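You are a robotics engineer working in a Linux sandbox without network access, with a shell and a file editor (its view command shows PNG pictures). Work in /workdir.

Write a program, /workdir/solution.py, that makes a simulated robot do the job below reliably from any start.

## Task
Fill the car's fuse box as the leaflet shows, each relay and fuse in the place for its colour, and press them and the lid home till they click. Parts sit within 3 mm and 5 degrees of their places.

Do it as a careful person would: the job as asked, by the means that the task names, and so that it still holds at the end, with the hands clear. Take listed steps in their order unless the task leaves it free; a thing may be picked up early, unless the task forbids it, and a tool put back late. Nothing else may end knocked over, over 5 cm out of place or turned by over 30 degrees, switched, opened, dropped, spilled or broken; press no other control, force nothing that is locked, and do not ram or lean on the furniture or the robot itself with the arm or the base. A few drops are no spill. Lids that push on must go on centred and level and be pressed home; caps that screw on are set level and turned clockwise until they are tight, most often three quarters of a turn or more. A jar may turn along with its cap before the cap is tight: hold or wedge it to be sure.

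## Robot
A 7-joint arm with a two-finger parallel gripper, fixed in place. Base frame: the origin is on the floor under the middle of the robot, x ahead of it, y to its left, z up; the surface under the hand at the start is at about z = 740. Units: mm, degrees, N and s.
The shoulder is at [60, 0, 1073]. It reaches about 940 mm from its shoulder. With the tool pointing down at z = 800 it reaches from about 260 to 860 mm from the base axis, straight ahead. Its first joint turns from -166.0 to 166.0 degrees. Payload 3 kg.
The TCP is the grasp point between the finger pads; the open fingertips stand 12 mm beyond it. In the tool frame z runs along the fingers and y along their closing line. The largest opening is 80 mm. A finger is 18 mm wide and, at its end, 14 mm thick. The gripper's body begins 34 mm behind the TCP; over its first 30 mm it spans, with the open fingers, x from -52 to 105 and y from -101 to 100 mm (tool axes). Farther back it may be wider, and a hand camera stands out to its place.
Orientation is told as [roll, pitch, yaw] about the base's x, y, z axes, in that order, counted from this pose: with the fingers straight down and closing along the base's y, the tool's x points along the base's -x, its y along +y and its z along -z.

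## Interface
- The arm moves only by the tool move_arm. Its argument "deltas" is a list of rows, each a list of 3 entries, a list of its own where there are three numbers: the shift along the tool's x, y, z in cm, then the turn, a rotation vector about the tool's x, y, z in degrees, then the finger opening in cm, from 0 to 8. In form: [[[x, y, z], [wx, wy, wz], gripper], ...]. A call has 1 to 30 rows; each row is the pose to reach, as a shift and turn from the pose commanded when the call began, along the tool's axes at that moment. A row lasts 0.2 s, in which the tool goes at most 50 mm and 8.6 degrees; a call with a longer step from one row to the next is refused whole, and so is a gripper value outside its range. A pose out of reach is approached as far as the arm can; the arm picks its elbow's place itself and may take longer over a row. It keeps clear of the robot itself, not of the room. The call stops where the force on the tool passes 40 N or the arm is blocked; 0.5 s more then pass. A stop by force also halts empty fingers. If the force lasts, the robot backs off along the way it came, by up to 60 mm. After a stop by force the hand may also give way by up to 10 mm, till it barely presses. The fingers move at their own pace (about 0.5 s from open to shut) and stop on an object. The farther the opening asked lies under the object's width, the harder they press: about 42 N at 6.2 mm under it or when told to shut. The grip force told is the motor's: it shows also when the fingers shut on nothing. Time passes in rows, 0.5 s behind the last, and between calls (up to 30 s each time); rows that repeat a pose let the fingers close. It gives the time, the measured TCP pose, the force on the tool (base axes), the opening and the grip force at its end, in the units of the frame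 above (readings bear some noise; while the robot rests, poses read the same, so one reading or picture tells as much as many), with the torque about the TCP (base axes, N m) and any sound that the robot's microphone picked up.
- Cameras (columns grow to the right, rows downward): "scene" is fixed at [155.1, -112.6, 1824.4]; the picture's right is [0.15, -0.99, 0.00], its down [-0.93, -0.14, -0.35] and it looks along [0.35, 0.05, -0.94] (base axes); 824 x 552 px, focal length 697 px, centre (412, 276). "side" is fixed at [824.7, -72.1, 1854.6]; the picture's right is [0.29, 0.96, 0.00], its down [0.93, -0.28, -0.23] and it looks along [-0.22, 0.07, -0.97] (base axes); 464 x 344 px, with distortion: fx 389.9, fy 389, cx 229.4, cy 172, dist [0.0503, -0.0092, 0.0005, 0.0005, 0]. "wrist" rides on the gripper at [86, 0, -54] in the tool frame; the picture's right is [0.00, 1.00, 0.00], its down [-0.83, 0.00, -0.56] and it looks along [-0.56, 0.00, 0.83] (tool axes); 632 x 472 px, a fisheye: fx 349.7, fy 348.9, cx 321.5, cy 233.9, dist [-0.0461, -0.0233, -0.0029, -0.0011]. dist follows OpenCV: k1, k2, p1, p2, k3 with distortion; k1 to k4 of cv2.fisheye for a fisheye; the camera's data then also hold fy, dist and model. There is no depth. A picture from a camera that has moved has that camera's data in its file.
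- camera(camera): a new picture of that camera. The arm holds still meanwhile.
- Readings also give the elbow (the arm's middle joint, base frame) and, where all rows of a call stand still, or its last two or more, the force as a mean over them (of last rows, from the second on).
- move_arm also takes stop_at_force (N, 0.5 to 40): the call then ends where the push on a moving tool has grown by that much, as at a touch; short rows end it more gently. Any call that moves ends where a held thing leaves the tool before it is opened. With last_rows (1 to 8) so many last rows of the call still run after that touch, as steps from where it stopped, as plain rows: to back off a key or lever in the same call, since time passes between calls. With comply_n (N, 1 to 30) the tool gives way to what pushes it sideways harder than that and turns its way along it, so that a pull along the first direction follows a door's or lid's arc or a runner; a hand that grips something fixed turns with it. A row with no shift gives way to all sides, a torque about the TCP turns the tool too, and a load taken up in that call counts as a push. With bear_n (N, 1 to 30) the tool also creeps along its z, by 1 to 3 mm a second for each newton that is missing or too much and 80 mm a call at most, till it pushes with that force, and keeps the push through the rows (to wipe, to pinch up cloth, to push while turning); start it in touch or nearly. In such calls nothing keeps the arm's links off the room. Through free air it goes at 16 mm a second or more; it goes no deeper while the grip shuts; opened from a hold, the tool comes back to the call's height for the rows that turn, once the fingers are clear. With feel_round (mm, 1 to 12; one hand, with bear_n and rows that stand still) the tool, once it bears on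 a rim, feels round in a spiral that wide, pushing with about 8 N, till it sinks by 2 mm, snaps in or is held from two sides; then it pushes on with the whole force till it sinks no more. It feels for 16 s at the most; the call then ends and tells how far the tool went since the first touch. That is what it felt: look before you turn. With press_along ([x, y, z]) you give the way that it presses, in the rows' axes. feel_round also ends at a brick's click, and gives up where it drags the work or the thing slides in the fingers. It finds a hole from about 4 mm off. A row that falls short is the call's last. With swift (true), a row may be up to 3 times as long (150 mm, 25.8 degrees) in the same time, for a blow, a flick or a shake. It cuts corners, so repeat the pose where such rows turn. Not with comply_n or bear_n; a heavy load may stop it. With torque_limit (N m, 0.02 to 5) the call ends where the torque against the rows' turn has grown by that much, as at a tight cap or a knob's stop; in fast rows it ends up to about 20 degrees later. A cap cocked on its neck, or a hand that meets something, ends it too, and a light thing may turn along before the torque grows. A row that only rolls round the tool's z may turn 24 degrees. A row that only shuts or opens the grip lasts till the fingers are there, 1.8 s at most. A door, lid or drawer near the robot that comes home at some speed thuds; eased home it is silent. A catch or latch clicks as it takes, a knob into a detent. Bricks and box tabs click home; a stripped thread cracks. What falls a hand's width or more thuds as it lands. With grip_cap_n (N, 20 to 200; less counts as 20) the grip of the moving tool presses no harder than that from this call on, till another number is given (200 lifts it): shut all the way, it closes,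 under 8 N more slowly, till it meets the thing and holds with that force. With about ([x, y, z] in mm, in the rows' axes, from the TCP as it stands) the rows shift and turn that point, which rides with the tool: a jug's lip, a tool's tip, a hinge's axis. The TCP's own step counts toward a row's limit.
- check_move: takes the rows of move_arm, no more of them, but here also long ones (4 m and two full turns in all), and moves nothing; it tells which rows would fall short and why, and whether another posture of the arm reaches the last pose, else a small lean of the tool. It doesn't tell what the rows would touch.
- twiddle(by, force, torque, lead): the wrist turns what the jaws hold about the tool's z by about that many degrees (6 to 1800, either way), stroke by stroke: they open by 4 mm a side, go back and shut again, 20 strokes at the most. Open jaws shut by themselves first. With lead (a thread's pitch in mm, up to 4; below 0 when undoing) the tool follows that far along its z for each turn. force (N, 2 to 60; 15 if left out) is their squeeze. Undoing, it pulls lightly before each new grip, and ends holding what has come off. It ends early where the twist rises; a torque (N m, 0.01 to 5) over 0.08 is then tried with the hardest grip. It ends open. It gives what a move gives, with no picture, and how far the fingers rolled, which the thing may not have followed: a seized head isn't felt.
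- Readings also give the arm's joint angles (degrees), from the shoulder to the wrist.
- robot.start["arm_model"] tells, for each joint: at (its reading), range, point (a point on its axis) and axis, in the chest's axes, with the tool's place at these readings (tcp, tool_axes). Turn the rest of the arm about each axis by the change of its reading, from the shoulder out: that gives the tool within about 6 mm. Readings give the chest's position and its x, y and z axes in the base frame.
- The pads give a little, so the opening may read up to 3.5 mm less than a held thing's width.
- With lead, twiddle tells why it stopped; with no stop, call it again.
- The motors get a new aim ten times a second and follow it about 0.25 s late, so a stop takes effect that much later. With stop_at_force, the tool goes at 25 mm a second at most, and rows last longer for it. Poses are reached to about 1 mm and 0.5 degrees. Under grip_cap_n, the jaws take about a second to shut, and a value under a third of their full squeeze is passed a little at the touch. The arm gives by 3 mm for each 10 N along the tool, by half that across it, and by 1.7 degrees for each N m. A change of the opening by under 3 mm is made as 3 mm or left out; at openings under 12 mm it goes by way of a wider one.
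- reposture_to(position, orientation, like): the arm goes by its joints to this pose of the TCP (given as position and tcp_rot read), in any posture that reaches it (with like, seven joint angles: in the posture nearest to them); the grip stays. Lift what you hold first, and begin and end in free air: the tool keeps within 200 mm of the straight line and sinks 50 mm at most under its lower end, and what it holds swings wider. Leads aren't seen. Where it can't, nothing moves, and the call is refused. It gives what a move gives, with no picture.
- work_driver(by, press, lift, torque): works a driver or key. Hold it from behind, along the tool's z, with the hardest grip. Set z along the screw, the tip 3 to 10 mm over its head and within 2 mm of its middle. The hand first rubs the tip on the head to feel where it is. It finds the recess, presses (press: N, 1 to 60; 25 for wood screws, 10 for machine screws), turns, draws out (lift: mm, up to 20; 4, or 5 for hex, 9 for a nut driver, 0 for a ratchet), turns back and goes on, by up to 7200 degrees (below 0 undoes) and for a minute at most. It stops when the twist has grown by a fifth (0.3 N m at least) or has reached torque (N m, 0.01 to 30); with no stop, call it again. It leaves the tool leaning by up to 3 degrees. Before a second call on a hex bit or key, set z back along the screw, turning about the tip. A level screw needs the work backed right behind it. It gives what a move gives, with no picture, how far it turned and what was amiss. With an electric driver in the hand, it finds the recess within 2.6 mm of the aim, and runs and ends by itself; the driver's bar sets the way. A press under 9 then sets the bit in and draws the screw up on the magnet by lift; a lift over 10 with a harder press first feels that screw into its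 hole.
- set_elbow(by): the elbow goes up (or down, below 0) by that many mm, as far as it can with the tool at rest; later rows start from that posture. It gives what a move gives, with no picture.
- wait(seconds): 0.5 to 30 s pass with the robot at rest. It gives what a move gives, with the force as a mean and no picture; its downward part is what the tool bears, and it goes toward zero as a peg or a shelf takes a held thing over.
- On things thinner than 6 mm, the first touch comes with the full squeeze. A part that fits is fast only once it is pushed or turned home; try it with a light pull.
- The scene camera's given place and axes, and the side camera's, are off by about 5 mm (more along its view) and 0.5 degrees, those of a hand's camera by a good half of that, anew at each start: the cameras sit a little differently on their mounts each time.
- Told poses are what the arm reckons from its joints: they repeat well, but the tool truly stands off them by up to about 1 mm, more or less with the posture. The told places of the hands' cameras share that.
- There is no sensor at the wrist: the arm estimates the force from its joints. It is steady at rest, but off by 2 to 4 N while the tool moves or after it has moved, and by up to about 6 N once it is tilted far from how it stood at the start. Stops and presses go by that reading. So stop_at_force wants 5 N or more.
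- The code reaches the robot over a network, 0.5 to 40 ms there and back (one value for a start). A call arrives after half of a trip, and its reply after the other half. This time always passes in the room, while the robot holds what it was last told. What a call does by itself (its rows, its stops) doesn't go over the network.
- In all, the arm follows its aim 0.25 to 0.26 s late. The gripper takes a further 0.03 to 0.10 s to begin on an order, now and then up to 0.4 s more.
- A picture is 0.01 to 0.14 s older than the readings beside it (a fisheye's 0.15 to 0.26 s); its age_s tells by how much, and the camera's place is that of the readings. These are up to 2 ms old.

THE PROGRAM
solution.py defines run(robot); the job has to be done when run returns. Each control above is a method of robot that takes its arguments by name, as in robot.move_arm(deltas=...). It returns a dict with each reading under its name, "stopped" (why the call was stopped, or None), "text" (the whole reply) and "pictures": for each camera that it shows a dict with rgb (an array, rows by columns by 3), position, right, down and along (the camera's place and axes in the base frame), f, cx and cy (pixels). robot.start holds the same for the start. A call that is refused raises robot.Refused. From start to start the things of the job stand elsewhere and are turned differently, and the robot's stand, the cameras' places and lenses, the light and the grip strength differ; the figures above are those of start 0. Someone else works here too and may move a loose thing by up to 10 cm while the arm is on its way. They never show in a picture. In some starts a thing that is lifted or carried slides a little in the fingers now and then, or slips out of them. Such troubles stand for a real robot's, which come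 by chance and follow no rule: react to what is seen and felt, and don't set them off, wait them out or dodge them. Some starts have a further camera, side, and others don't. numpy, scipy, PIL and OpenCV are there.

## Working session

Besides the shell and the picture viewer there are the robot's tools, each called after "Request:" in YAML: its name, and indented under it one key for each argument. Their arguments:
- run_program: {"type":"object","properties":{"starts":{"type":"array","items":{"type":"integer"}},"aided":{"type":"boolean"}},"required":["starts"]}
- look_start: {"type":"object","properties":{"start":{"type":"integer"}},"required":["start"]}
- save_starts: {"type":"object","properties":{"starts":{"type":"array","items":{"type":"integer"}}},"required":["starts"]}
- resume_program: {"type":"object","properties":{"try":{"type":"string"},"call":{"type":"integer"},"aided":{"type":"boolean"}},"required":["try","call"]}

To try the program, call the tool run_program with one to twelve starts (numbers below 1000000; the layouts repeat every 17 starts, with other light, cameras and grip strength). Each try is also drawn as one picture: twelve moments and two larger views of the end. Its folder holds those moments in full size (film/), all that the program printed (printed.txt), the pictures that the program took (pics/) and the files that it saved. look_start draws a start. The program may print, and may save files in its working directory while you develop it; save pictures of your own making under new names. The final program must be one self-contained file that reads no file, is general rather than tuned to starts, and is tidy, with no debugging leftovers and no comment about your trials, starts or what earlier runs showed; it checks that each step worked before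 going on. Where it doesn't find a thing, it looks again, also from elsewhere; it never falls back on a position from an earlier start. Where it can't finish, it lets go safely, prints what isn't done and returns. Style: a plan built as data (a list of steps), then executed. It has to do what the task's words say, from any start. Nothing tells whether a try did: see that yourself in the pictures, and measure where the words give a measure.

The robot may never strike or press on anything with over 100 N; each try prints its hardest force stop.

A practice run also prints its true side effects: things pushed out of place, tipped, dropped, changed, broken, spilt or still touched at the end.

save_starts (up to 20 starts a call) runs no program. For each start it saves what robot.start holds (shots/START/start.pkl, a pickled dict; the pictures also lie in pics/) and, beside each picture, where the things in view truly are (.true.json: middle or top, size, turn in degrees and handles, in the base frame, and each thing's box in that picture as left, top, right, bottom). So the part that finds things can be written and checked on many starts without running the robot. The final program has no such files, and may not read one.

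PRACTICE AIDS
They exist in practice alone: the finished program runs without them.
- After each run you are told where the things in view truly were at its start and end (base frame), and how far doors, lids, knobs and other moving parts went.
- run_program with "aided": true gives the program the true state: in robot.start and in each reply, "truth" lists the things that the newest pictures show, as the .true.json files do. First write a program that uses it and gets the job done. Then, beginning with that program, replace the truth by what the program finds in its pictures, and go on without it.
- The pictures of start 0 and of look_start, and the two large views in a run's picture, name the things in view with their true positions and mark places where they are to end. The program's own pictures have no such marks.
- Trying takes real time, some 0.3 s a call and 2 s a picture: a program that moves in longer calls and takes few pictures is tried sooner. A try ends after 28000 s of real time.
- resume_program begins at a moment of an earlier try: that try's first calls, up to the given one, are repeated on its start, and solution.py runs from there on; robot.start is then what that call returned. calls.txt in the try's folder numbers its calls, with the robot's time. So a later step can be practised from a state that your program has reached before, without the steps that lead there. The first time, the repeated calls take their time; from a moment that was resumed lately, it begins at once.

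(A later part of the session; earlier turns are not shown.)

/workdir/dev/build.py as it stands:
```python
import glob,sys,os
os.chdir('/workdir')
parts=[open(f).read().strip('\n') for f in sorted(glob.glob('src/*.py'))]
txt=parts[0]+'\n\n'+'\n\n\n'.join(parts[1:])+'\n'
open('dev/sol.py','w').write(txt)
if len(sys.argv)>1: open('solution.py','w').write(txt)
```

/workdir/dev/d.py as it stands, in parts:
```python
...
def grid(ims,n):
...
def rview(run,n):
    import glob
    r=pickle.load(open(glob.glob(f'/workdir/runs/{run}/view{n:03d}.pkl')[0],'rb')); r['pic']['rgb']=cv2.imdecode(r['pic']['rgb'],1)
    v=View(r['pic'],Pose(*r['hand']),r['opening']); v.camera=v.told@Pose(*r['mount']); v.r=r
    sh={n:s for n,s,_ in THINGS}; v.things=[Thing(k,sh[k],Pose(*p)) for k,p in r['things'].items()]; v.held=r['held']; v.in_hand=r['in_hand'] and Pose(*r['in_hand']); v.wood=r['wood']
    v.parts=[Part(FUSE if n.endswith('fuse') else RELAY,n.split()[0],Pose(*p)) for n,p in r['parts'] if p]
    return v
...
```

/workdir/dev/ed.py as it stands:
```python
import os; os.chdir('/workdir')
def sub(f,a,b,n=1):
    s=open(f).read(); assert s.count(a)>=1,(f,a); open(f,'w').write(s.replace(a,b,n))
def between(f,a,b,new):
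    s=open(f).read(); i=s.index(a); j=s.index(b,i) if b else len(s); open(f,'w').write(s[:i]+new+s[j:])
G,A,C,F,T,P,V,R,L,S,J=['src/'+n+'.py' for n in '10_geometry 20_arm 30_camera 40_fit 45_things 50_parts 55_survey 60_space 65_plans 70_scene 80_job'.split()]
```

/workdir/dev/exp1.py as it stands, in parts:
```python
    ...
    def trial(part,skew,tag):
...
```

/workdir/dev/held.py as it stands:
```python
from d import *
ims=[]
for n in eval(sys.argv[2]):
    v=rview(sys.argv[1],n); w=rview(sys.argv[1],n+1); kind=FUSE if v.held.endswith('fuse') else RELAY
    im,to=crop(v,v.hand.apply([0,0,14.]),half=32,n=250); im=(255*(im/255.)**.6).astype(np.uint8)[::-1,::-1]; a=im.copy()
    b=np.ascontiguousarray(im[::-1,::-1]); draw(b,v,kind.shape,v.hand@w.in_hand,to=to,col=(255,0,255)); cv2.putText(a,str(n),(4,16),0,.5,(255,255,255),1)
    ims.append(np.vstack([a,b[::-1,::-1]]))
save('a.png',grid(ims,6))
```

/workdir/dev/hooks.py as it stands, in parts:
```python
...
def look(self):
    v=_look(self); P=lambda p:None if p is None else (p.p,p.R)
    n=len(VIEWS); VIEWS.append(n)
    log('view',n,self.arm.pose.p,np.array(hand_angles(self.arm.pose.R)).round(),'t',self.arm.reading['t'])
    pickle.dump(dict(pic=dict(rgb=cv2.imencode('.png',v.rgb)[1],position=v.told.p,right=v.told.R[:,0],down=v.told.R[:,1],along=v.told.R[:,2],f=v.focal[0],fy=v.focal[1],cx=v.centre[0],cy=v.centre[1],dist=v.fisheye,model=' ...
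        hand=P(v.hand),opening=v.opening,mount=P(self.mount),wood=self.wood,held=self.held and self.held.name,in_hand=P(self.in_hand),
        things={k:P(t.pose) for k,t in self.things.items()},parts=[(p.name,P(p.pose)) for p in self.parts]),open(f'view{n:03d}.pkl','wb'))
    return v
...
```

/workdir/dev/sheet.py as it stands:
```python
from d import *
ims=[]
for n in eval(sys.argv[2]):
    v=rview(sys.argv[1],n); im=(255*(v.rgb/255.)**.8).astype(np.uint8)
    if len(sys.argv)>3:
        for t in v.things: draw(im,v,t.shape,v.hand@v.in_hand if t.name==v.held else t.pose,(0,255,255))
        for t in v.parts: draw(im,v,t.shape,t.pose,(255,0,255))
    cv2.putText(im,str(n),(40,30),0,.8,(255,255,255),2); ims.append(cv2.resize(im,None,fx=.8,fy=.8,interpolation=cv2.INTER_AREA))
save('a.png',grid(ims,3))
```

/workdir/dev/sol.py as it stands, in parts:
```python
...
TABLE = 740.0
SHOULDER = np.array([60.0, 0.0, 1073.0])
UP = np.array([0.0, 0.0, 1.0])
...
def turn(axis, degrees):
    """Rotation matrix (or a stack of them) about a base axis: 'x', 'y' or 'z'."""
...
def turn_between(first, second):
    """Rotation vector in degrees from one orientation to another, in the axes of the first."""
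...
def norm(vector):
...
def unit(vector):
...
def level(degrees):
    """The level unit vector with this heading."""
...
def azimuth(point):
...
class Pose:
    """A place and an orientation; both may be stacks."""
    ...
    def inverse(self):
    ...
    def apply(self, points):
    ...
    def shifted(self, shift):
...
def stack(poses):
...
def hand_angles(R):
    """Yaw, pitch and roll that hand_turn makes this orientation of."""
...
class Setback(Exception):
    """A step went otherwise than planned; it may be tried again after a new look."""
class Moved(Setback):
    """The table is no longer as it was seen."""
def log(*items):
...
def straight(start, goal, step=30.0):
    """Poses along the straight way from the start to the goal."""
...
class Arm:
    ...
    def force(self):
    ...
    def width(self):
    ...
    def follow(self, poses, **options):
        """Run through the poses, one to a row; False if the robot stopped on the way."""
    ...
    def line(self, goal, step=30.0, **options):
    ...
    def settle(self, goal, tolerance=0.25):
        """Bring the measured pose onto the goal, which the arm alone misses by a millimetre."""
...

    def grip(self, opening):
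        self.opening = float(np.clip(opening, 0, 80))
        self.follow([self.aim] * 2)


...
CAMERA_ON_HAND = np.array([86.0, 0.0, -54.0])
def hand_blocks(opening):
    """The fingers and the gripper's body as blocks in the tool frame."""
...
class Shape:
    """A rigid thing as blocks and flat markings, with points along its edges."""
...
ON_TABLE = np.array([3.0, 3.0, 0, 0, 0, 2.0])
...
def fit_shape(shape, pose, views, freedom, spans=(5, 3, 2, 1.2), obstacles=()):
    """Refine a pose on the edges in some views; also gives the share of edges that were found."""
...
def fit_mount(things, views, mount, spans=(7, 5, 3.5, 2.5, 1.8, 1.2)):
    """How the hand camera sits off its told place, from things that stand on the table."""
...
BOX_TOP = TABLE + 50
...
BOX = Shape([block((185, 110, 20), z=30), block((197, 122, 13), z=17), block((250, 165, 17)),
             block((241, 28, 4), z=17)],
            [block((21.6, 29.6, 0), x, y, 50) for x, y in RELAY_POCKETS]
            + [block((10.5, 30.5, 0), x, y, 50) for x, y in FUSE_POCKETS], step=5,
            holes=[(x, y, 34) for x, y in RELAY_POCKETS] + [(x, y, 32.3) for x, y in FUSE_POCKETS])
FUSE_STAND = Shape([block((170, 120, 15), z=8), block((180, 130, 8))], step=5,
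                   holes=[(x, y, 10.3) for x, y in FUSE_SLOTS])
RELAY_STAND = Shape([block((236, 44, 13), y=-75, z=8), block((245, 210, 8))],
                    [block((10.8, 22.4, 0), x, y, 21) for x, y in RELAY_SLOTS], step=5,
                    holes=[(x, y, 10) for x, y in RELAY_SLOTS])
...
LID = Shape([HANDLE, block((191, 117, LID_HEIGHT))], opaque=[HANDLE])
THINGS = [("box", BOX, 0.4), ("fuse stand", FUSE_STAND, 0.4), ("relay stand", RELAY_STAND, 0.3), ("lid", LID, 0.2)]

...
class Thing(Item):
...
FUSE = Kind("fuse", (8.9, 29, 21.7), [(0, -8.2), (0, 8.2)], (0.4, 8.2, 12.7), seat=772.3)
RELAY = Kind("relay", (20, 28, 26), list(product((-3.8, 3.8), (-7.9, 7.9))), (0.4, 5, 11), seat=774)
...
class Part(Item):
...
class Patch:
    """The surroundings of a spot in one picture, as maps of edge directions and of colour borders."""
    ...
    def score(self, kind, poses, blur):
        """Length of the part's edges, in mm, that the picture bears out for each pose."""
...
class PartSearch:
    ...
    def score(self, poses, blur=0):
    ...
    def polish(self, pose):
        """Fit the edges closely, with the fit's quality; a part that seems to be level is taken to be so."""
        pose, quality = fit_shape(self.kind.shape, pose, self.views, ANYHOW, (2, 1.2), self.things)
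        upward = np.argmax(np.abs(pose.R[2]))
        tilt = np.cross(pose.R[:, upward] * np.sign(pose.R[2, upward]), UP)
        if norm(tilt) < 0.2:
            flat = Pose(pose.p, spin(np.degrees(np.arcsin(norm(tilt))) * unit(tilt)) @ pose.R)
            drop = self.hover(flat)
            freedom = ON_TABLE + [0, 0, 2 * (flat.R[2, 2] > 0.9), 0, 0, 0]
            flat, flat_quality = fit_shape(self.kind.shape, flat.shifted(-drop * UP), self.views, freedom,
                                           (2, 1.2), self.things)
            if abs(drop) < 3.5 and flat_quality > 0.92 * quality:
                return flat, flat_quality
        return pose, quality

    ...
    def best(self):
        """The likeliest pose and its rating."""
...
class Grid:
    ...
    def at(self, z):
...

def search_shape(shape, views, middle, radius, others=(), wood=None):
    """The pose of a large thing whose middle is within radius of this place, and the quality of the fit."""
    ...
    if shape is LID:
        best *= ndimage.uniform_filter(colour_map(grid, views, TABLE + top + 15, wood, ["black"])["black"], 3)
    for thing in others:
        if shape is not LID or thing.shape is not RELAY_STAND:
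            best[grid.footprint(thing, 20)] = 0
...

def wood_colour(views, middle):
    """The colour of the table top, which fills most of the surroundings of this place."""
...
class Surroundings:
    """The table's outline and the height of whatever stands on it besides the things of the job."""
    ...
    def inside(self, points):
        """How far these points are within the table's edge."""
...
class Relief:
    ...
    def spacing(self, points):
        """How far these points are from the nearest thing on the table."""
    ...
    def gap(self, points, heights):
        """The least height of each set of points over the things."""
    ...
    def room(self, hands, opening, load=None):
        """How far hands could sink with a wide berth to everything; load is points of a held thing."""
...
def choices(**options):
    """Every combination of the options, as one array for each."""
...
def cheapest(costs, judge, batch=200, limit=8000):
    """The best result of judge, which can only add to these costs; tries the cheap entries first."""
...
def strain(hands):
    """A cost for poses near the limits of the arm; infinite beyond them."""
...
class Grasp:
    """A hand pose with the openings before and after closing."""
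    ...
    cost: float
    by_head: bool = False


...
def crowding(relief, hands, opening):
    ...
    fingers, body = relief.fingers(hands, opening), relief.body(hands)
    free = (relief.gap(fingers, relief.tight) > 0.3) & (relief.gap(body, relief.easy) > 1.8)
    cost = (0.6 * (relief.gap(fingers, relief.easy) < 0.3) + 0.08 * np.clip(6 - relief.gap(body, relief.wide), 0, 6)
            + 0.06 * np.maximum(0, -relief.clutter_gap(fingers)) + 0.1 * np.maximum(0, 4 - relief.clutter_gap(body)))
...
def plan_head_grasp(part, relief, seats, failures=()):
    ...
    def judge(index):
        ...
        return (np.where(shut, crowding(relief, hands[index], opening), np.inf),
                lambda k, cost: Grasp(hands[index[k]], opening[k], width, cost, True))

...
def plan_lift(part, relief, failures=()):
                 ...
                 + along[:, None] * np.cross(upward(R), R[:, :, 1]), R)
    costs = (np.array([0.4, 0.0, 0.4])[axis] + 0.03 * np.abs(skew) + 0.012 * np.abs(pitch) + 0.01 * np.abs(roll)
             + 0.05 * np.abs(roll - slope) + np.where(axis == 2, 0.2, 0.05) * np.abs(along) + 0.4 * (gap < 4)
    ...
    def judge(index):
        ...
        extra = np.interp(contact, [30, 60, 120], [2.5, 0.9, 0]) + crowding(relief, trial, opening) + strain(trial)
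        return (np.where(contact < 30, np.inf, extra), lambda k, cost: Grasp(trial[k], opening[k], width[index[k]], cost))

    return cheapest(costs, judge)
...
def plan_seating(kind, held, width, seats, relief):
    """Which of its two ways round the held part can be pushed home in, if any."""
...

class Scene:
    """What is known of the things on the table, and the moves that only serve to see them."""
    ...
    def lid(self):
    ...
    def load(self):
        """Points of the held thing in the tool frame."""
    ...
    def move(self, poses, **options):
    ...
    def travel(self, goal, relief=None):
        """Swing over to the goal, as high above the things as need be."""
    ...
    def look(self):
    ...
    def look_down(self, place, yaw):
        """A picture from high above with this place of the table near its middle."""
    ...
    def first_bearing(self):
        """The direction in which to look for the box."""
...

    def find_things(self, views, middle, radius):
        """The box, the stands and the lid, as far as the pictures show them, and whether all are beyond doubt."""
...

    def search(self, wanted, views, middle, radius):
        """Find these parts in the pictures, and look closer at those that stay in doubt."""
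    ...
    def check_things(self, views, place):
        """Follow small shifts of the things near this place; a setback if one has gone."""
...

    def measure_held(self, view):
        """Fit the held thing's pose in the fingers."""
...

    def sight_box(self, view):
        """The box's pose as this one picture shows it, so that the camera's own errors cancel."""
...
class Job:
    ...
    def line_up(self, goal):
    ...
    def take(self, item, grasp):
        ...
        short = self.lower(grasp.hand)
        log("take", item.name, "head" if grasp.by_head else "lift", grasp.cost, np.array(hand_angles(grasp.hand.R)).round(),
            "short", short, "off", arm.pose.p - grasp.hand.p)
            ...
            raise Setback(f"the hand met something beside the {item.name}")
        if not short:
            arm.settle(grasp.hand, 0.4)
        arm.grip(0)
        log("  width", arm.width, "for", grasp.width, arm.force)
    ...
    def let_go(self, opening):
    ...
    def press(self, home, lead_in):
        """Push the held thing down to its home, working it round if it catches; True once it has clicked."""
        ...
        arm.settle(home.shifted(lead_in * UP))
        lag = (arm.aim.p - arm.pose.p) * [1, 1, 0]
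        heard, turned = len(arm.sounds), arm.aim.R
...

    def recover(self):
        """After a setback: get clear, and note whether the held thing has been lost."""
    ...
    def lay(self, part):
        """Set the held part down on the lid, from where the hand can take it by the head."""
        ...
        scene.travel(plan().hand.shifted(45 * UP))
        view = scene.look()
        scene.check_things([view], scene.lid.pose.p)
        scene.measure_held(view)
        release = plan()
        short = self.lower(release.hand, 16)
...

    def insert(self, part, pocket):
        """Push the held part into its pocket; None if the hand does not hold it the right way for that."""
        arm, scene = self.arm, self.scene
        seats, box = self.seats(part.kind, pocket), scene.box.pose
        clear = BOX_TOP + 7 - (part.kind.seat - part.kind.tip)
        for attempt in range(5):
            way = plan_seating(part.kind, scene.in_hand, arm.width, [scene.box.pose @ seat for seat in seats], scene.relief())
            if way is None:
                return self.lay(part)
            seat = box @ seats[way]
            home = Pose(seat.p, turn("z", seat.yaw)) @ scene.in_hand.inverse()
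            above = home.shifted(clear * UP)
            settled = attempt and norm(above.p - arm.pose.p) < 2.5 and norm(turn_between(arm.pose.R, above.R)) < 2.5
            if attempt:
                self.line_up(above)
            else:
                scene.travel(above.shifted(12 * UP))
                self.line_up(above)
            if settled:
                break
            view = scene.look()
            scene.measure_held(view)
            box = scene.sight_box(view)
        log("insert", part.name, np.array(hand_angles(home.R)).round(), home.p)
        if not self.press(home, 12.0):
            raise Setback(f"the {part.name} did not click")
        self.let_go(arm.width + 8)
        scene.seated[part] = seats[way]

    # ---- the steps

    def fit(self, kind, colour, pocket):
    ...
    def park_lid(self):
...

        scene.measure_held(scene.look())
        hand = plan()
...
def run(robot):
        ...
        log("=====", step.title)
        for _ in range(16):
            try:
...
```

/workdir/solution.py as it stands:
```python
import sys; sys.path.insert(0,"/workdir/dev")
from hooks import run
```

```bash
cd /workdir; grep "^found" runs/019_start18/log.txt | head -14; grep -v "^check\|^found\|  box\|coarse\|^search\|width\|^measure" runs/019_start18/log.txt | cut -c1-120 | awk '/^view/{v=$2; next} {if($0!=p) print v": "$0; p=$0}' | sed -n '52,$p' | grep -v "eased\|^[0-9]*: lay\|take.*lift" | cut -c1-110 | head -120 | tail -100;  cd dev; export OMP_NUM_THREADS=1; python3 sheet.py 019_start18 "[0,1,2,11,26,27]" o
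```

```text
found box [493.85 398.52 740.  ] 26.09 0.44
found fuse stand [343.38 603.54 740.  ] 135.02 0.48
found relay stand [744.13 231.75 740.  ] -44.02 0.5
found lid [-10.77 336.74 748.75] 134.32 0.58
found box [492.43 397.05 740.  ] 26.45 0.72
found fuse stand [343.56 598.   740.  ] 135.02 0.78
found relay stand [741.05 229.82 740.  ] -43.57 0.78
found lid [847.02 243.38 746.05] 29.72 0.67
found box [492.42 397.03 740.  ] 26.41 0.73
found fuse stand [343.7  598.04 740.  ] 135.05 0.77
found relay stand [740.84 229.79 740.  ] -43.61 0.79
found lid [804.05 279.49 747.96] 36.52 0.61
found box [456.22 354.48 740.  ] 25.68 0.62
found fuse stand [343.43 598.27 740.  ] 134.98 0.7
94:   held blue relay 0.64 [0.68 0.34 9.03] change [0.2  0.03 0.17] [-0.23  3.05 -0.8 ]
95:   held blue relay 0.66 [0.8  0.61 9.6 ] change [0.12 0.26 0.58] [-0.68  1.95 -0.52]
95: insert blue relay [-154.  -31.   -1.] [445.71 384.99 807.08]
95:   press [ 1.39  0.31 -0.18] [ 0.9  2.3 20.4] 27.4 ['snap'] None
95: ===== press the black relay home
98:   held black relay 0.67 [-0.13  5.22  6.61] change [ 0.19 -0.28 -0.84] [ -0.69 -17.06  -0.28]
100: take black relay head 0.38 [135.  76.   1.] short 0.0 off [-0.25 -0.34 -0.03]
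101:   held black relay 0.64 [0.06 0.66 8.87] change [-1.78  0.66  0.27] [-0.51  1.6   0.68]
101: insert black relay [-154.  -13.   -1.] [473.55 399.29 806.37]
101:   press [0.75 0.01 0.63] [ 2.5  1.6 16.3] 27.3 ['snap'] None
101: ===== press the green relay home
103: take green relay head 0.14 [-44.   0.   0.] short 0.0 off [-0.27 -0.74 -0.22]
104:   held green relay 0.78 [ 0.67  0.15 12.61] change [0.86 0.15 4.23] [ 0.03 -1.14 -0.22]
105:   held green relay 0.78 [ 1.07  0.64 12.52] change [ 0.41  0.49 -0.09] [-0.05  0.17  0.57]
105: insert green relay [-154.    1.   -0.] [501.53 412.33 810.6 ]
105:   press [0.37 0.47 0.8 ] [ 3.3 -0.5 18.9] 27.1 ['snap'] None
105: ===== press the blue fuse home
108:   held blue fuse 0.69 [ 0.33  0.06 11.57] change [-0.09  0.06  3.95] [0.42 1.08 0.17]
110: take blue fuse head 0.81 [136.  77.   2.] short 0.0 off [-0.22 -0.14  0.18]
111:   held blue fuse 0.6 [-10.63   0.11  15.24] change [-6.75  0.11  3.78] [-1.04 12.88 -0.93]
112:   held blue fuse 0.6 [-10.63   0.27  14.61] change [-0.    0.16 -0.62] [-0.05 -0.16 -0.21]
112: insert blue fuse [-156.  -25.   -1.] [413.98 306.78 804.99]
112:   press [1.52 0.92 2.31] [ 0.5  1.1 36.8] 28.5 [] None
112:   press [1.82 1.02 2.21] [ 1.2  1.3 35. ] 28.4 [] None
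112:   press [1.82 1.12 1.91] [ 3.6  1.5 34.2] 28.4 [] None
112: !!!!! the blue fuse did not click
113:   held blue fuse 0.52 [-13.19   0.65  14.68] change [-2.57  0.38  0.07] [-0.72 17.24 -0.1 ]
114:   held blue fuse 0.5 [-12.28   0.62  14.72] change [ 0.92 -0.03  0.04] [ 1.01 -3.68 -0.79]
116: take blue fuse head 0.81 [136.  75.  -1.] short 0.0 off [0.18 0.57 0.09]
117:   held blue fuse 0.57 [-11.77   0.04  17.08] change [-8.11  0.04  5.73] [-1.8  11.04 -1.03]
118:   held blue fuse 0.65 [-6.78  0.12 17.65] change [5.   0.08 0.57] [ 0.27  2.03 -0.75]
119:   held blue fuse 0.69 [-5.56  0.27 15.93] change [ 1.21  0.15 -1.72] [ 0.48 -6.83  0.24]
120:   held blue fuse 0.72 [-4.24  0.69 14.96] change [ 1.32  0.42 -0.96] [ 0.2  -0.37  0.28]
120: insert blue fuse [-156.  -18.   -0.] [408.   304.43 809.18]
120:   press [-0.8  -0.53 -0.88] [-2.8 -0.6 26.8] 28.2 ['snap'] None
120: ===== press the orange fuse home
122: take orange fuse head 0.29 [134.   0.   0.] short 0.0 off [-0.11 -0.23  0.24]
123:   held orange fuse 0.72 [-0.83  0.51  9.22] change [-0.74  0.51  0.32] [-0.81  0.41 -1.58]
123: insert orange fuse [-156.   -0.   -1.] [420.5 310.1 804.8]
123:   press [-0.8  0.  -0.1] [-0.4  0.3 26.4] 28.4 ['snap'] None
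123: ===== press the yellow fuse home
126:   held yellow fuse 0.76 [-2.61 -0.36  7.8 ] change [-2.94 -0.36  0.39] [-0.09 -1.37  0.43]
128: take yellow fuse head 0.51 [-135.   87.   -0.] short 0.0 off [-0.22  0.52  0.18]
129:   held yellow fuse 0.74 [-5.67  0.66  7.74] change [-0.47  0.66 -0.91] [-0.38  4.35 -0.26]
130:   held yellow fuse 0.7 [-5.94  0.8   8.11] change [-0.27  0.14  0.38] [ 0.31  0.18 -0.03]
130: insert yellow fuse [-155.   -4.   -0.] [444.03 321.93 803.2 ]
130:   press [-0.83 -0.43 -0.2 ] [-0.8  2.2  0.3] 28.4 ['snap'] stopped in row 17: the force on the tool passe
130: ===== press the green fuse home
132: take green fuse head 0.29 [135.   0.   0.] short 0.0 off [-0.01  0.35 -0.24]
133:   held green fuse 0.74 [0.46 0.29 7.41] change [ 0.13  0.29 -0.9 ] [-0.8   0.48 -1.06]
133: insert green fuse [-155.   -0.   -1.] [457.27 327.66 803.39]
133:   press [-0.17  0.44  0.31] [ 0.5  0.7 21.8] 28.4 ['snap'] None
133: ===== press the yellow fuse home
136:   held yellow fuse 0.7 [-0.1  -5.94  7.85] change [0.03 0.41 0.86] [ 1.22 -1.45  2.03]
138: take yellow fuse head 0.61 [137.  81.  -0.] short 0.0 off [-0.08  0.04  0.43]
139:   held yellow fuse 0.75 [-5.27  0.37  9.66] change [-0.74  0.37 -0.48] [-0.75  2.2  -0.56]
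139: insert yellow fuse [-155.   -8.   -1.] [481.32 339.35 803.47]
139:   press [0.48 0.35 1.23] [ 6.5  2.2 24. ] 28.4 ['snap'] None
139: ===== press the red fuse home
142:   held red fuse 0.66 [-8.    0.17  6.65] change [-3.71  0.17 -0.84] [-0.26  1.04  0.83]
144: take red fuse head 1.14 [43. 77.  2.] short 0.0 off [ 0.34 -0.38  0.65]
145:   held red fuse 0.51 [-11.23  -0.02  18.48] change [-6.66 -0.02  5.26] [-0.91  0.82  0.59]
146:   held red fuse 0.51 [-9.91 -0.07 17.58] change [ 1.32 -0.05 -0.9 ] [-1.08  2.02 -0.03]
147:   held red fuse 0.58 [-8.59 -0.14 16.26] change [ 1.32 -0.07 -1.31] [-0.21 -3.19 -0.3 ]
148:   held red fuse 0.51 [-10.22  -0.32  17.74] change [-1.63 -0.17  1.47] [ 0.33  0.72 -0.49]
149:   held red fuse 0.52 [-10.23  -0.06  18.35] change [-0.01  0.25  0.62] [-0.67  3.16 -0.48]
149: insert red fuse [-155.  -18.   -2.] [508.6  351.13 809.67]
149:   press [-0.2   0.17  2.63] [-4.3  0.5 29.3] 28.3 [] None
149:   press [0.1  0.67 2.43] [-2.3  2.2 29.2] 28.3 [] None
149:   press [0.9  0.97 2.33] [-1.3  2.9 26.5] 28.3 [] None
149: !!!!! the red fuse did not click
150:   held red fuse 0.57 [-12.69   0.19  17.96] change [-2.46  0.25 -0.4 ] [-1.    9.74 -0.9 ]
151:   held red fuse 0.61 [-7.67 -0.01 14.81] change [ 5.02 -0.2  -3.15] [ 0.59 -4.5  -1.85]
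153: take red fuse head 0.77 [138.  80.  -0.] short 0.0 off [0.04 0.65 0.85]
154:   held red fuse 0.54 [-14.57   0.29  15.67] change [-9.4   0.29  5.37] [-0.37  8.47 -0.38]
155:   held red fuse 0.51 [-12.98   0.32  14.9 ] change [ 1.59  0.03 -0.77] [-0.72 11.64 -1.16]
156:   held red fuse 0.51 [-12.09  -0.12  14.36] change [ 0.89 -0.44 -0.54] [ 0.52  2.6  -0.8 ]
158: take red fuse head 0.61 [137.  81.   0.] short 0.0 off [-0.42  0.13 -0.11]
159:   held red fuse 0.53 [-13.94  -0.07  15.95] change [-9.97 -0.07  6.32] [-0.48  7.26  0.32]
160:   held red fuse 0.52 [-12.53   0.21  14.03] change [ 1.41  0.28 -1.93] [-0.25  2.37 -0.58]
160: insert red fuse [-155.  -15.   -1.] [508.75 351.85 805.87]
160:   press [2.55 1.85 1.23] [-3.2 -0.6 27.6] 28.5 [] None
160:   press [3.25 2.05 1.33] [ 0.6  0.6 25.1] 28.4 [] None
160:   press [3.65 1.95 1.13] [ 0.4  1.2 25.3] 28.4 [] None
160: !!!!! the red fuse did not click
161:   held red fuse 0.56 [-14.57   0.19  10.61] change [-2.04 -0.02 -3.42] [-0.71  9.66  0.18]
162:   held red fuse 0.47 [-11.93   0.19  12.45] change [2.65 0.   1.84] [ 0.71  2.64 -0.84]
164: take red fuse head 0.82 [135.  75.  -1.] short 0.0 off [-0.2   0.01  0.16]
165:   held red fuse 0.57 [-10.99   0.41  16.03] change [-7.44  0.41  4.64] [-0.92 17.11 -0.62]
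166:   held red fuse 0.65 [-8.44  0.8  13.74] change [ 2.55  0.39 -2.29] [ 0.47  0.53 -0.34]
167:   held red fuse 0.73 [-6.   -0.01 13.08] change [ 2.43 -0.8  -0.66] [  0.56 -14.95   0.43]
169: take red fuse head 0.59 [134.  82.   0.] short 0.0 off [0.35 0.73 0.26]
170:   held red fuse 0.62 [-0.78  0.09  8.  ] change [ 2.6   0.09 -2.03] [-0.56 -1.19 -0.35]
171:   held red fuse 0.67 [-1.75  0.19  9.33] change [-0.96  0.1   1.33] [-0.77 -0.78 -0.13]
171: insert red fuse [-155.   -4.   -1.] [496.65 346.36 804.66]
171:   press [1.45 0.24 7.24] [1.3 0.7 3.2] 28.3 [] stopped in row 21: the force on the tool passed its limit 
171:   press [0.75 1.14 7.04] [ 7.8  3.1 35.8] 28.3 [] None
171:   press [0.95 1.54 7.24] [2.3 2.5 2.3] 28.3 [] stopped in row 7: the force on the tool passed its limit a
171: !!!!! the red fuse did not click
172:   held red fuse 0.71 [-6.44  0.39 11.01] change [-4.69  0.19  1.68] [-0.14 -0.5  -1.06]
```

View /workdir/v/a.png

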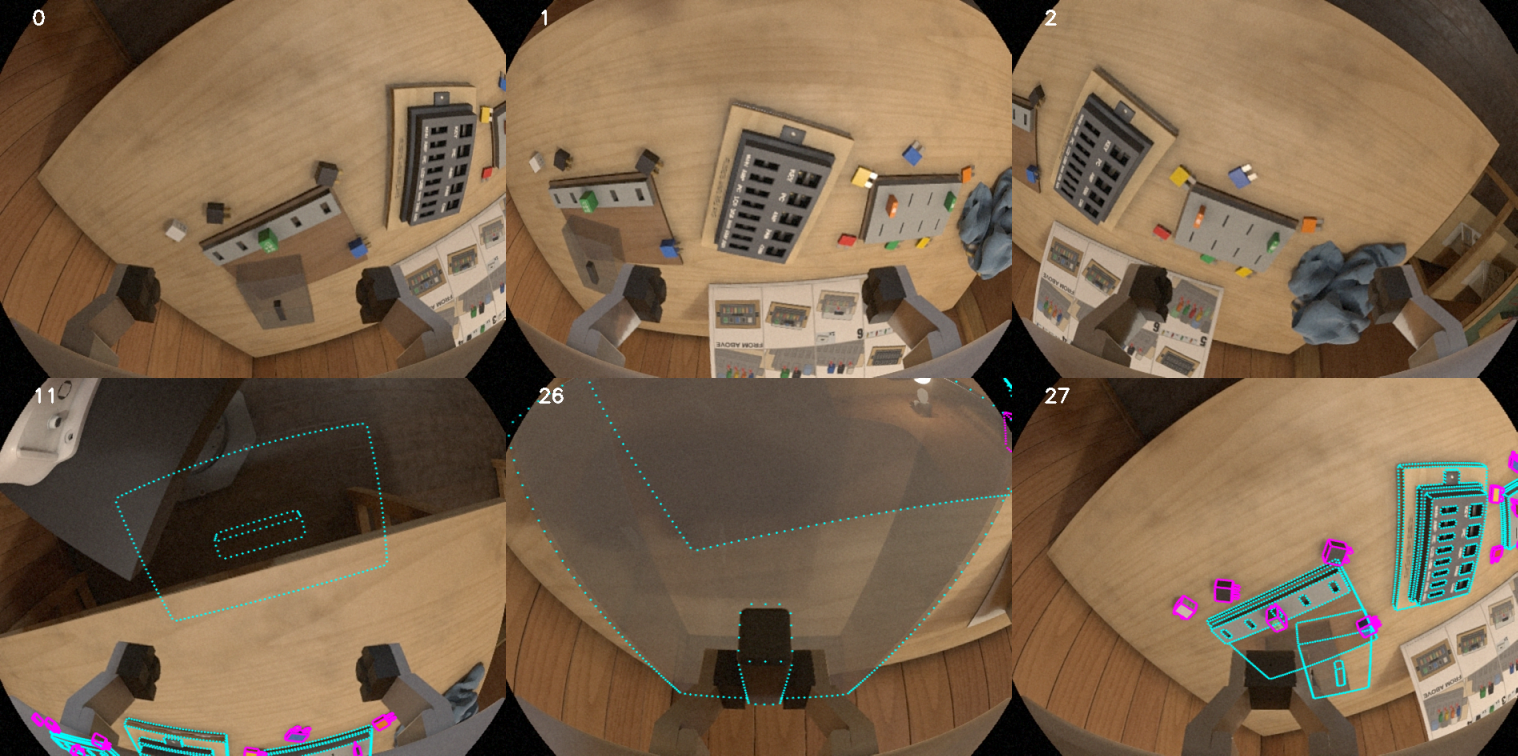

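```bash
cd /workdir/dev; export OMP_NUM_THREADS=1; python3 held.py 019_start18 "[47,111,117,120,145,154,159,165,167,170,139,129]"; python3 - <<'EOF'
import json
print(json.load(open('/workdir/shots/0/pics/000_wrist.true.json'))) if False else None
import glob
f=glob.glob('/workdir/shots/0/**/*.true.json',recursive=True)[0]; print(str(json.load(open(f)))[:600])
EOF
```

```text
{'time_s': 0.0, 'things': [{'name': 'fuse box', 'centre': [605.0, 20.0, 765.0], 'size': [250.0, 165.0, 50.0], 'yaw': -90.0, 'tilt': 0, 'foot_top_z': [740.0, 790.0], 'box': [67, 208, 247, 321]}, {'name': 'blue fuse', 'centre': [695.0, 279.0, 748.0], 'size': [9.0, 29.0, 34.0], 'yaw': -3.0, 'tilt': 90, 'foot_top_z': [740.0, 757.0], 'box': [328, 315, 354, 324]}, {'name': 'orange fuse', 'centre': [456.0, 261.0, 744.0], 'size': [9.0, 29.0, 34.0], 'yaw': -33.0, 'tilt': 90, 'foot_top_z': [740.0, 749.0], 'box': [312, 131, 352, 171]}, {'name': 'yellow fuse', 'centre': [645.0, 220.0, 767.0], 'size': [9.0
```

View /workdir/v/a.png

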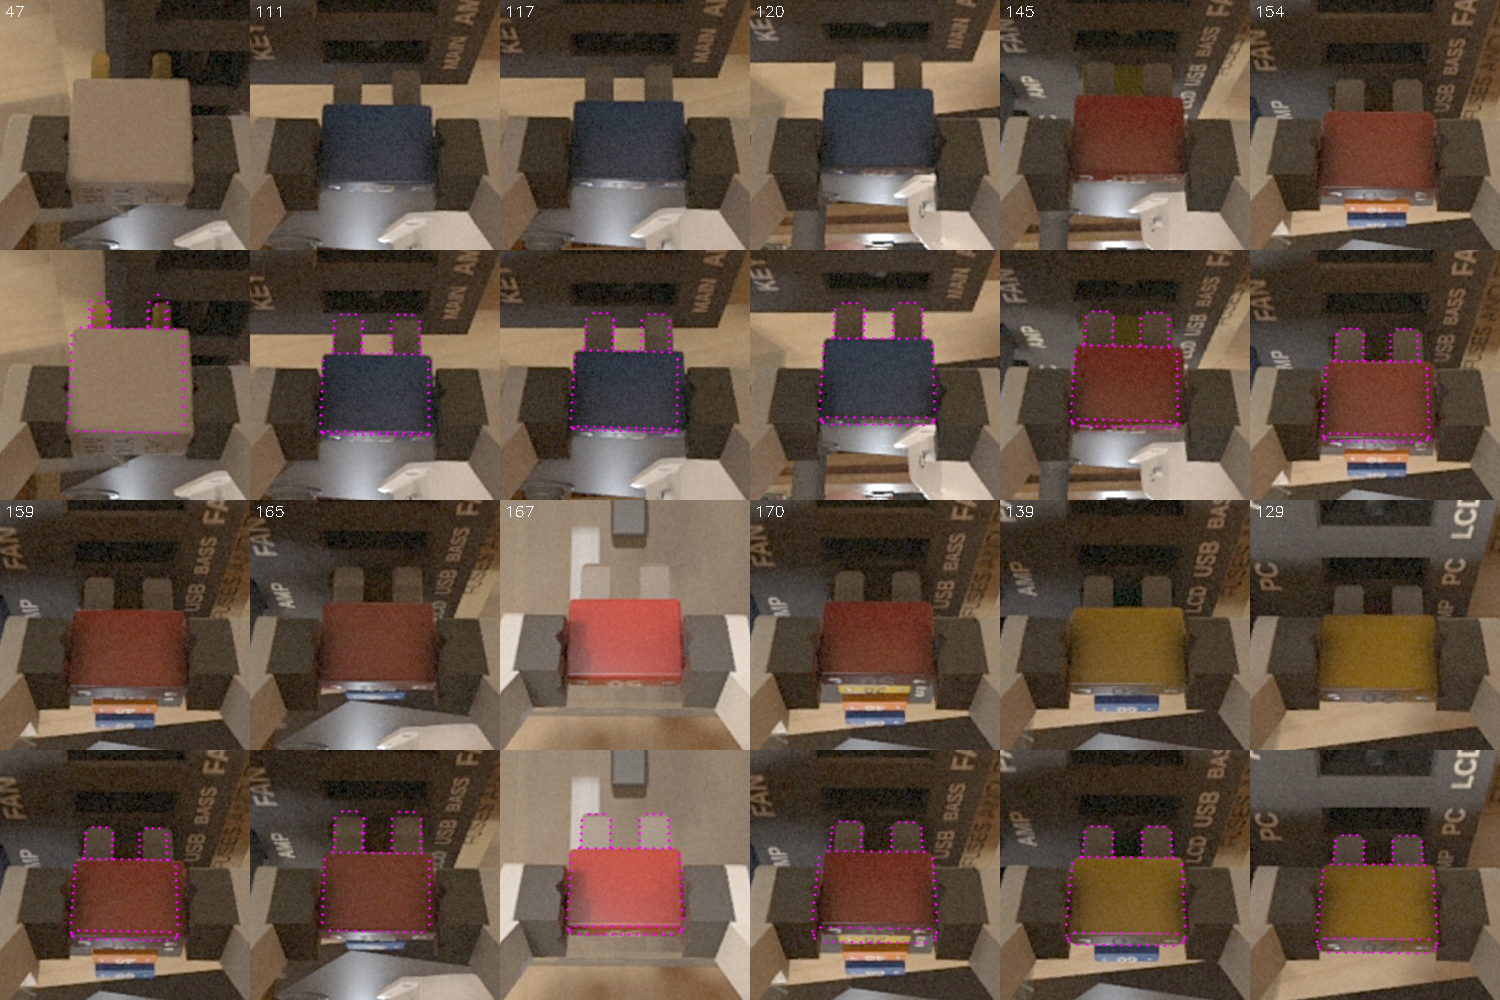

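```bash
cd /workdir/dev; python3 - <<'EOF'
from ed import *
between(S,'    def measure_held(self, view):','    def sight_box(','''    def fit_held(self, view):
        """The held thing's pose in the fingers, and how much better it fits than the pose known so far."""
        seen = copy(view)
        seen.camera = view.hand.inverse() @ view.camera
        seen.clear = np.ones_like(view.clear)
        fingers = Thing("hand", Shape(hand_blocks(view.opening + 1.5), step=40), Pose(np.zeros(3), np.eye(3)))
        item, known = self.held, self.in_hand
        freedom = np.array([1.0, 0.5, 1.0, 1.0, 3.0, 1.0])
        if item is self.lid:
            pose, quality = fit_shape(LID, known, [seen], freedom, (4, 3, 2, 1.2), [fingers])
            log("  held lid", quality, pose.p, pose.p - known.p, turn_between(known.R, pose.R))
            return pose, 0.0
        patch, ray = Patch(seen, known.p, item.colour, self.wood, []), unit(known.p - seen.camera.p)
        depth, across, y, tilt = choices(depth=np.arange(-6, 10.1, 2), across=np.arange(-10, 10.1, 0.7),
                                         y=np.arange(-1.5, 1.6, 0.5), tilt=np.arange(-32, 33, 4))
        trials = Pose(known.p + np.stack([depth, y, across], axis=1) @ [ray, [0, 1, 0], np.cross(ray, [0, 1, 0])],
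                      turn("y", tilt) @ known.R)
        scores = (patch.score(item.kind, trials, 0) / (7 * item.kind.half.sum())
                  - 0.008 * np.hypot(depth, across) - 0.002 * np.abs(tilt))
        near = (np.abs(depth) < 1) & (np.abs(across) < 1.5) & (tilt == 0)
        fits = [fit_shape(item.shape, trials[np.argmax(merits)], [seen], freedom, (1.2, 0.8), [fingers])
                for merits in (scores - ~near, scores)]
        gain = fits[1][1] - fits[0][1]
        for pose, quality in fits:
            log("  held", item.name, quality, pose.p, pose.p - known.p, Rotation.from_matrix(pose.R @ known.R.T).as_rotvec(degrees=True))
        return fits[int(gain > 0.02)][0], gain

    def measure_held(self):
        view = self.look()
        self.in_hand, _ = self.fit_held(view)
        self.held.pose = view.hand @ self.in_hand
        return view

    def inspect(self, hand):
        """Measure the held part against the bare table, close to this pose of the hand."""
        relief = self.relief()
        self.travel(plan_backdrop(hand, self.in_hand.p, relief, self.arm.width, self.load()) or hand, relief)
        self.measure_held()

''')
open(L,'a').write('''

def plan_backdrop(hand, spot, relief, opening, load):
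    """A pose near this one in which the hand's camera sees nothing but the table behind a spot of the tool frame."""
    x, y, yaw = choices(x=np.arange(-300, 301, 20), y=np.arange(-300, 301, 20), yaw=(0, -30, 30, -60, 60))
    hands = Pose(hand.p + np.stack([x, y, 0 * x], axis=1), turn("z", yaw) @ hand.R)
    eyes, targets = hands.apply([CAMERA_ON_HAND]), hands.apply(spot + np.array([[0, 0, -14], [0, 0, 5], [0, 0, 27]]))
    behind = eyes + (targets - eyes) * (eyes[..., 2:] - TABLE) / np.maximum(eyes[..., 2:] - targets[..., 2:], 10)
    bare = np.minimum(relief.spacing(behind), relief.around.inside(behind)).min(axis=1)
    costs = 0.004 * np.hypot(x, y) + 0.006 * np.abs(yaw) + np.interp(bare, [0, 40, 65], [4, 0.6, 0]) + strain(hands)
    return cheapest(costs, lambda index: (np.where(relief.room(hands[index], opening, load) > 10, 0, np.inf),
                                          lambda k, cost: hands[index[k]]), batch=40)
''')
sub(J,'''        view = scene.look()
        scene.check_things([view], scene.lid.pose.p)
        scene.measure_held(view)
''','''        scene.check_things([scene.measure_held()], scene.lid.pose.p)
''')
sub(J,'scene.measure_held(scene.look())','scene.measure_held()',2)
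sub(J,'''            view = scene.look()
            scene.measure_held(view)
            box = scene.sight_box(view)
        log("close"''','''            box = scene.sight_box(scene.measure_held())
        log("close"''')
between(J,'    def insert(self, part, pocket):','    # ---- the steps','''    def insert(self, part, pocket):
        """Push the held part into its pocket, or lay it down if the hand holds it the wrong way for that."""
        arm, scene = self.arm, self.scene
        seats = self.seats(part.kind, pocket)
        clear = BOX_TOP + 7 - (part.kind.seat - part.kind.tip)

        def way_in():
            return plan_seating(part.kind, scene.in_hand, arm.width, [scene.box.pose @ seat for seat in seats], scene.relief())

        def home(box):
            seat = box @ seats[way]
            return Pose(seat.p, turn("z", seat.yaw)) @ scene.in_hand.inverse()

        if (way := way_in()) is not None:
            scene.inspect(home(scene.box.pose).shifted((clear + 25) * UP))
        if (way := way_in()) is None:
            return self.lay(part)
        scene.travel(home(scene.box.pose).shifted((clear + 12) * UP))
        self.line_up(home(scene.box.pose).shifted(clear * UP))
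        view = scene.look()
        goal = home(scene.sight_box(view))
        if scene.fit_held(view)[1] > 0.15:
            raise Setback(f"the {part.name} has slid in the fingers")
        self.line_up(goal.shifted(clear * UP))
        log("insert", part.name, np.array(hand_angles(goal.R)).round(), goal.p)
        if not self.press(goal, 12.0):
            raise Setback(f"the {part.name} did not click")
        self.let_go(arm.width + 8)
        scene.seated[part] = seats[way]

''')
between(J,'        lag = (arm.aim.p - arm.pose.p) * [1, 1, 0]','    def recover(','''        heard, idle = len(arm.sounds), arm.force[2]
        down = -(UP + 0.2 * level(azimuth(home.p)))

        def clicked():
            return any("snap" in sound or "click" in sound for sound in arm.sounds[heard:])

        def push():
            while not clicked() and arm.force[2] - idle < 23 and arm.aim.p[2] > home.p[2] - 16:
                if not arm.line(arm.aim.shifted(2.4 * (down if arm.force[2] - idle > 4 else -UP)), 1.2):
                    break
                log("    push", arm.pose.p - home.p, arm.force)

        push()
        for radius in (1.5, 2.8):
            if not clicked() and arm.width > 5:
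                middle = arm.aim.shifted(-4.5 * down)
                arm.follow([middle] + [middle.shifted(radius * level(angle)) for angle in range(0, 391, 30)] + [middle])
                push()
        log("  press", arm.pose.p - home.p, arm.force, arm.width, arm.sounds[heard:], arm.reading["stopped"])
        if clicked():
            arm.line(arm.aim.shifted(1.5 * down), 1.0)
        arm.line(Pose(arm.pose.p + 0.5 * UP, arm.aim.R), 2.0)
        if not clicked():
            self.scene.move(straight(arm.aim, start, 4))
        return clicked()

''')
sub(J,'''        if not short:
            arm.settle(grasp.hand, 0.4)
        arm.grip(0)''','''        arm.grip(0, grasp.force)''')
sub(A,'''    def grip(self, opening):
        self.opening = float(np.clip(opening, 0, 80))
        self.follow([self.aim] * 2)''','''    def grip(self, opening, force=200.0):
        self.opening = float(np.clip(opening, 0, 80))
        self.follow([self.aim] * (2 if force > 100 else 8), grip_cap_n=force)''')
sub(L,'    by_head: bool = False\n','    force: float = 200.0\n')
sub(L,'Grasp(hands[index[k]], opening[k], width, cost, True)','Grasp(hands[index[k]], opening[k], width, cost)')
sub(L,'lambda k, cost: Grasp(trial[k], opening[k], width[index[k]], cost))','\n                lambda k, cost: Grasp(trial[k], opening[k], width[index[k]], cost, 20.0 if axis[index[k]] == 2 else 200.0))')
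sub(L,'np.inf, extra), \n','np.inf, extra),\n')
sub(L,'np.array([0.4, 0.0, 0.4])[axis]','np.array([0.4, 0.0, 1.0 if kind is FUSE else 3.0])[axis]')
sub(J,'"head" if grasp.by_head else "lift", ','grasp.force, ')
sub(L,'''    free = (relief.gap(fingers, relief.tight) > 0.3) & (relief.gap(body, relief.easy) > 1.8)
    cost = (0.6''','''    gap = relief.gap(fingers, relief.tight)
    free = (gap > 0.3) & (relief.gap(body, relief.easy) > 1.8)
    cost = (0.1 * np.clip(1.8 - gap, 0, 2) + 0.6''')
sub(J,'for _ in range(16):','for _ in range(30):')
# survey
between(S,'    def find_things(','    def search(self, wanted','''    def find_things(self, views, middle):
        """The box and the stands, as far as the pictures show them."""
        found = {}
        for name, shape, needed in FIXTURES:
            pose, quality = search_shape(shape, views, middle, 600, list(found.values()))
            log("found", name, pose and pose.p, pose and pose.yaw, quality)
            if quality > needed:
                found[name] = Thing(name, shape, pose)
        return found

    def survey(self):
        """Look over the whole table afresh."""
        if self.held is None:
            self.arm.grip(80)
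        bearing = self.first_bearing()
        rounds = [[SHOULDER + r * level(bearing + swing) for swing in swings] for r, swings in SURVEY]
        views, found = [], {}

        def look_round():
            places = sorted(rounds.pop(0), key=lambda place: azimuth(place) * np.sign(bearing - azimuth(self.arm.aim.p)))
            views.extend([self.look_down(place, azimuth(place)) for place in places])

        while rounds and len(found) < len(FIXTURES):
            look_round()
            found = self.find_things(views, SHOULDER + 580 * level(bearing))
        if "box" not in found:
            raise Moved("the box is nowhere to be seen")
        fixtures, middle = list(found.values()), found["box"].pose.p
        stands = sorted((thing.pose.p for thing in fixtures[1:]), key=lambda place: norm(place - self.arm.aim.p))
        for place, swings in zip(stands, ((-55, 10, 75, 140), (140, 75, 10, -55))):
            views += [self.look_down(place, azimuth(place) + swing) for swing in swings]
        self.mount = fit_mount(fixtures, views, self.mount)
        self.wood = wood_colour(views, middle)
        if self.held is not None and self.held.name == "lid":
            found["lid"] = self.held
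        while "lid" not in found:
            pose, quality = search_shape(LID, views, middle, 650, fixtures, self.wood, Surroundings(views, self.wood, fixtures))
            log("found lid", pose and pose.p, pose and pose.yaw, quality)
            if quality > (0.45 if rounds else 0.25):
                found["lid"] = Thing("lid", LID, pose)
            elif rounds:
                look_round()
            else:
                raise Moved("the lid is nowhere to be seen")
        self.things = found
        self.around = Surroundings(views, self.wood, self.standing)
        for part in self.loose:
            part.pose, part.score = None, 0.0
        self.search(self.loose, views, middle, 620)

''')
sub(S,'class Scene:','SURVEY = ((480, (-28, 0, 28)), (680, (36, 12, -12, -36)), (400, (-55, -25, 25, 55)))\n\n\nclass Scene:')
sub(T,'THINGS = [("box", BOX, 0.4), ("fuse stand", FUSE_STAND, 0.4), ("relay stand", RELAY_STAND, 0.3), ("lid", LID, 0.2)]','FIXTURES = [("box", BOX, 0.4), ("fuse stand", FUSE_STAND, 0.4), ("relay stand", RELAY_STAND, 0.3)]')
sub(V,'others=(), wood=None):','others=(), wood=None, around=None):')
sub(V,'''["black"])["black"], 3)
''','''["black"])["black"], 3)
        best[around.inside(grid.at(TABLE)) < 10] = 0
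''')
sub(P,'''            freedom = ON_TABLE + [0, 0, 2 * (flat.R[2, 2] > 0.9), 0, 0, 0]''','''            freedom = ON_TABLE + [0, 0, 2.0 if flat.R[2, 2] > 0.9 else 0.3, 0, 0, 0]''')
sub('dev/d.py','sh={n:s for n,s,_ in THINGS}','sh={n:s for n,s,_ in FIXTURES+[("lid",LID,0)]}')
sub('dev/hooks.py',"        hand=P(v.hand),","        truth=self.arm.robot.truth,hand=P(v.hand),")
open('dev/hooks.py','a').write('''
class Proxy:
    def __init__(s,r): s.r=r; s.truth=None
    def __getattr__(s,k): return getattr(s.r,k)
    def camera(s,**k):
        o=s.r.camera(**k); s.truth=o.get('truth'); return o
def run(robot): sol.run(Proxy(robot))
''')
EOF
python3 build.py; export OMP_NUM_THREADS=1; cat > t23.py <<'EOF'
from d import *
import sol
out=[]
sol.log=lambda *a: out.append(a)
run=sys.argv[1]
for n in eval(sys.argv[2]):
    v=rview(run,n); sc=Scene(None,[]); sc.things={t.name:t for t in v.things}; sc.wood=v.wood
    sc.held=Part(FUSE if v.held.endswith('fuse') else RELAY,v.held.split()[0]); sc.in_hand=v.in_hand; out.clear(); t0=time.time()
    p,g=sc.fit_held(v); print(n,v.held,*[f"| {o[2]:.2f} {o[4].round(1)} {o[5][1]:.0f}" for o in out],f'{time.time()-t0:.1f}s')
EOF
python3 t23.py 019_start18 "[47,98,104,108,111,117,126,129,139,142,145,154,159,165,170]";python3 t23.py 019_start17 "[139,145,152,156]"
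```

```text
47 white relay | 0.72 [-0.8  1.5 -0.4] 1 | 0.72 [-0.8  1.5 -0.4] 1 0.2s
98 black relay | 0.77 [-1.4 -0.6  1.2] -0 | 0.69 [-0.3 -0.5 -0.3] -20 0.2s
104 green relay | 0.53 [ 0.1  0.1 -0.2] -1 | 0.77 [0.9 0.2 4.2] -1 0.2s
108 blue fuse | 0.46 [ 1.3  0.2 -0.9] 0 | 0.69 [0.1 0.1 3.9] 1 0.1s
111 blue fuse | 0.69 [-1.8  0.4 -0.4] 0 | 0.59 [-6.7  0.5  3.7] 11 0.1s
117 blue fuse | 0.72 [-1.3  0.7  0. ] 3 | 0.63 [-4.8  0.9  3.2] 15 0.1s
126 yellow fuse | 0.77 [-2.8 -0.5  0.3] -1 | 0.77 [-3.  -0.5  0.4] -2 0.1s
129 yellow fuse | 0.75 [-1.2  0.9 -0.3] 4 | 0.75 [-1.5  0.9 -0.3] 6 0.1s
139 yellow fuse | 0.74 [-0.7  0.5 -0.5] 2 | 0.75 [-0.9  0.4 -0.4] 2 0.1s
142 red fuse | 0.43 [-1.6 -0.8 -1.2] -3 | 0.64 [-1.9 -0.2 -1.9] 2 0.1s
145 red fuse | 0.65 [-1.   0.9  0.4] -2 | 0.51 [-5.5  0.3  4.4] 5 0.1s
154 red fuse | 0.72 [-1.2  0.7 -1.1] 2 | 0.55 [-8.4  1.6  4.5] 8 0.1s
159 red fuse | 0.75 [-0.7  1.  -1.2] 2 | 0.60 [-7.7  0.9  5.2] 33 0.1s
165 red fuse | 0.75 [-1.7  0.6 -0.3] 3 | 0.62 [-5.7  0.9  3.3] 14 0.1s
170 red fuse | 0.63 [-1.   0.6  0.9] 1 | 0.72 [-3.9  0.9  3.5] 2 0.2s
139 green fuse | 0.60 [1.1 0.8 0.6] 2 | 0.69 [-0.2  0.7  2.1] 6 0.1s
145 green fuse | 0.70 [ 0.3  0.1 -0.8] -1 | 0.70 [ 0.3  0.1 -0.8] -1 0.1s
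152 green fuse | 0.65 [0.1 0.4 0.5] 2 | 0.63 [ 1.8  0.4 -1.8] 15 0.1s
156 green fuse | 0.65 [ 1.   0.4 -1.3] -2 | 0.63 [ 1.3  0.4 -1.4] -1 0.1s
```

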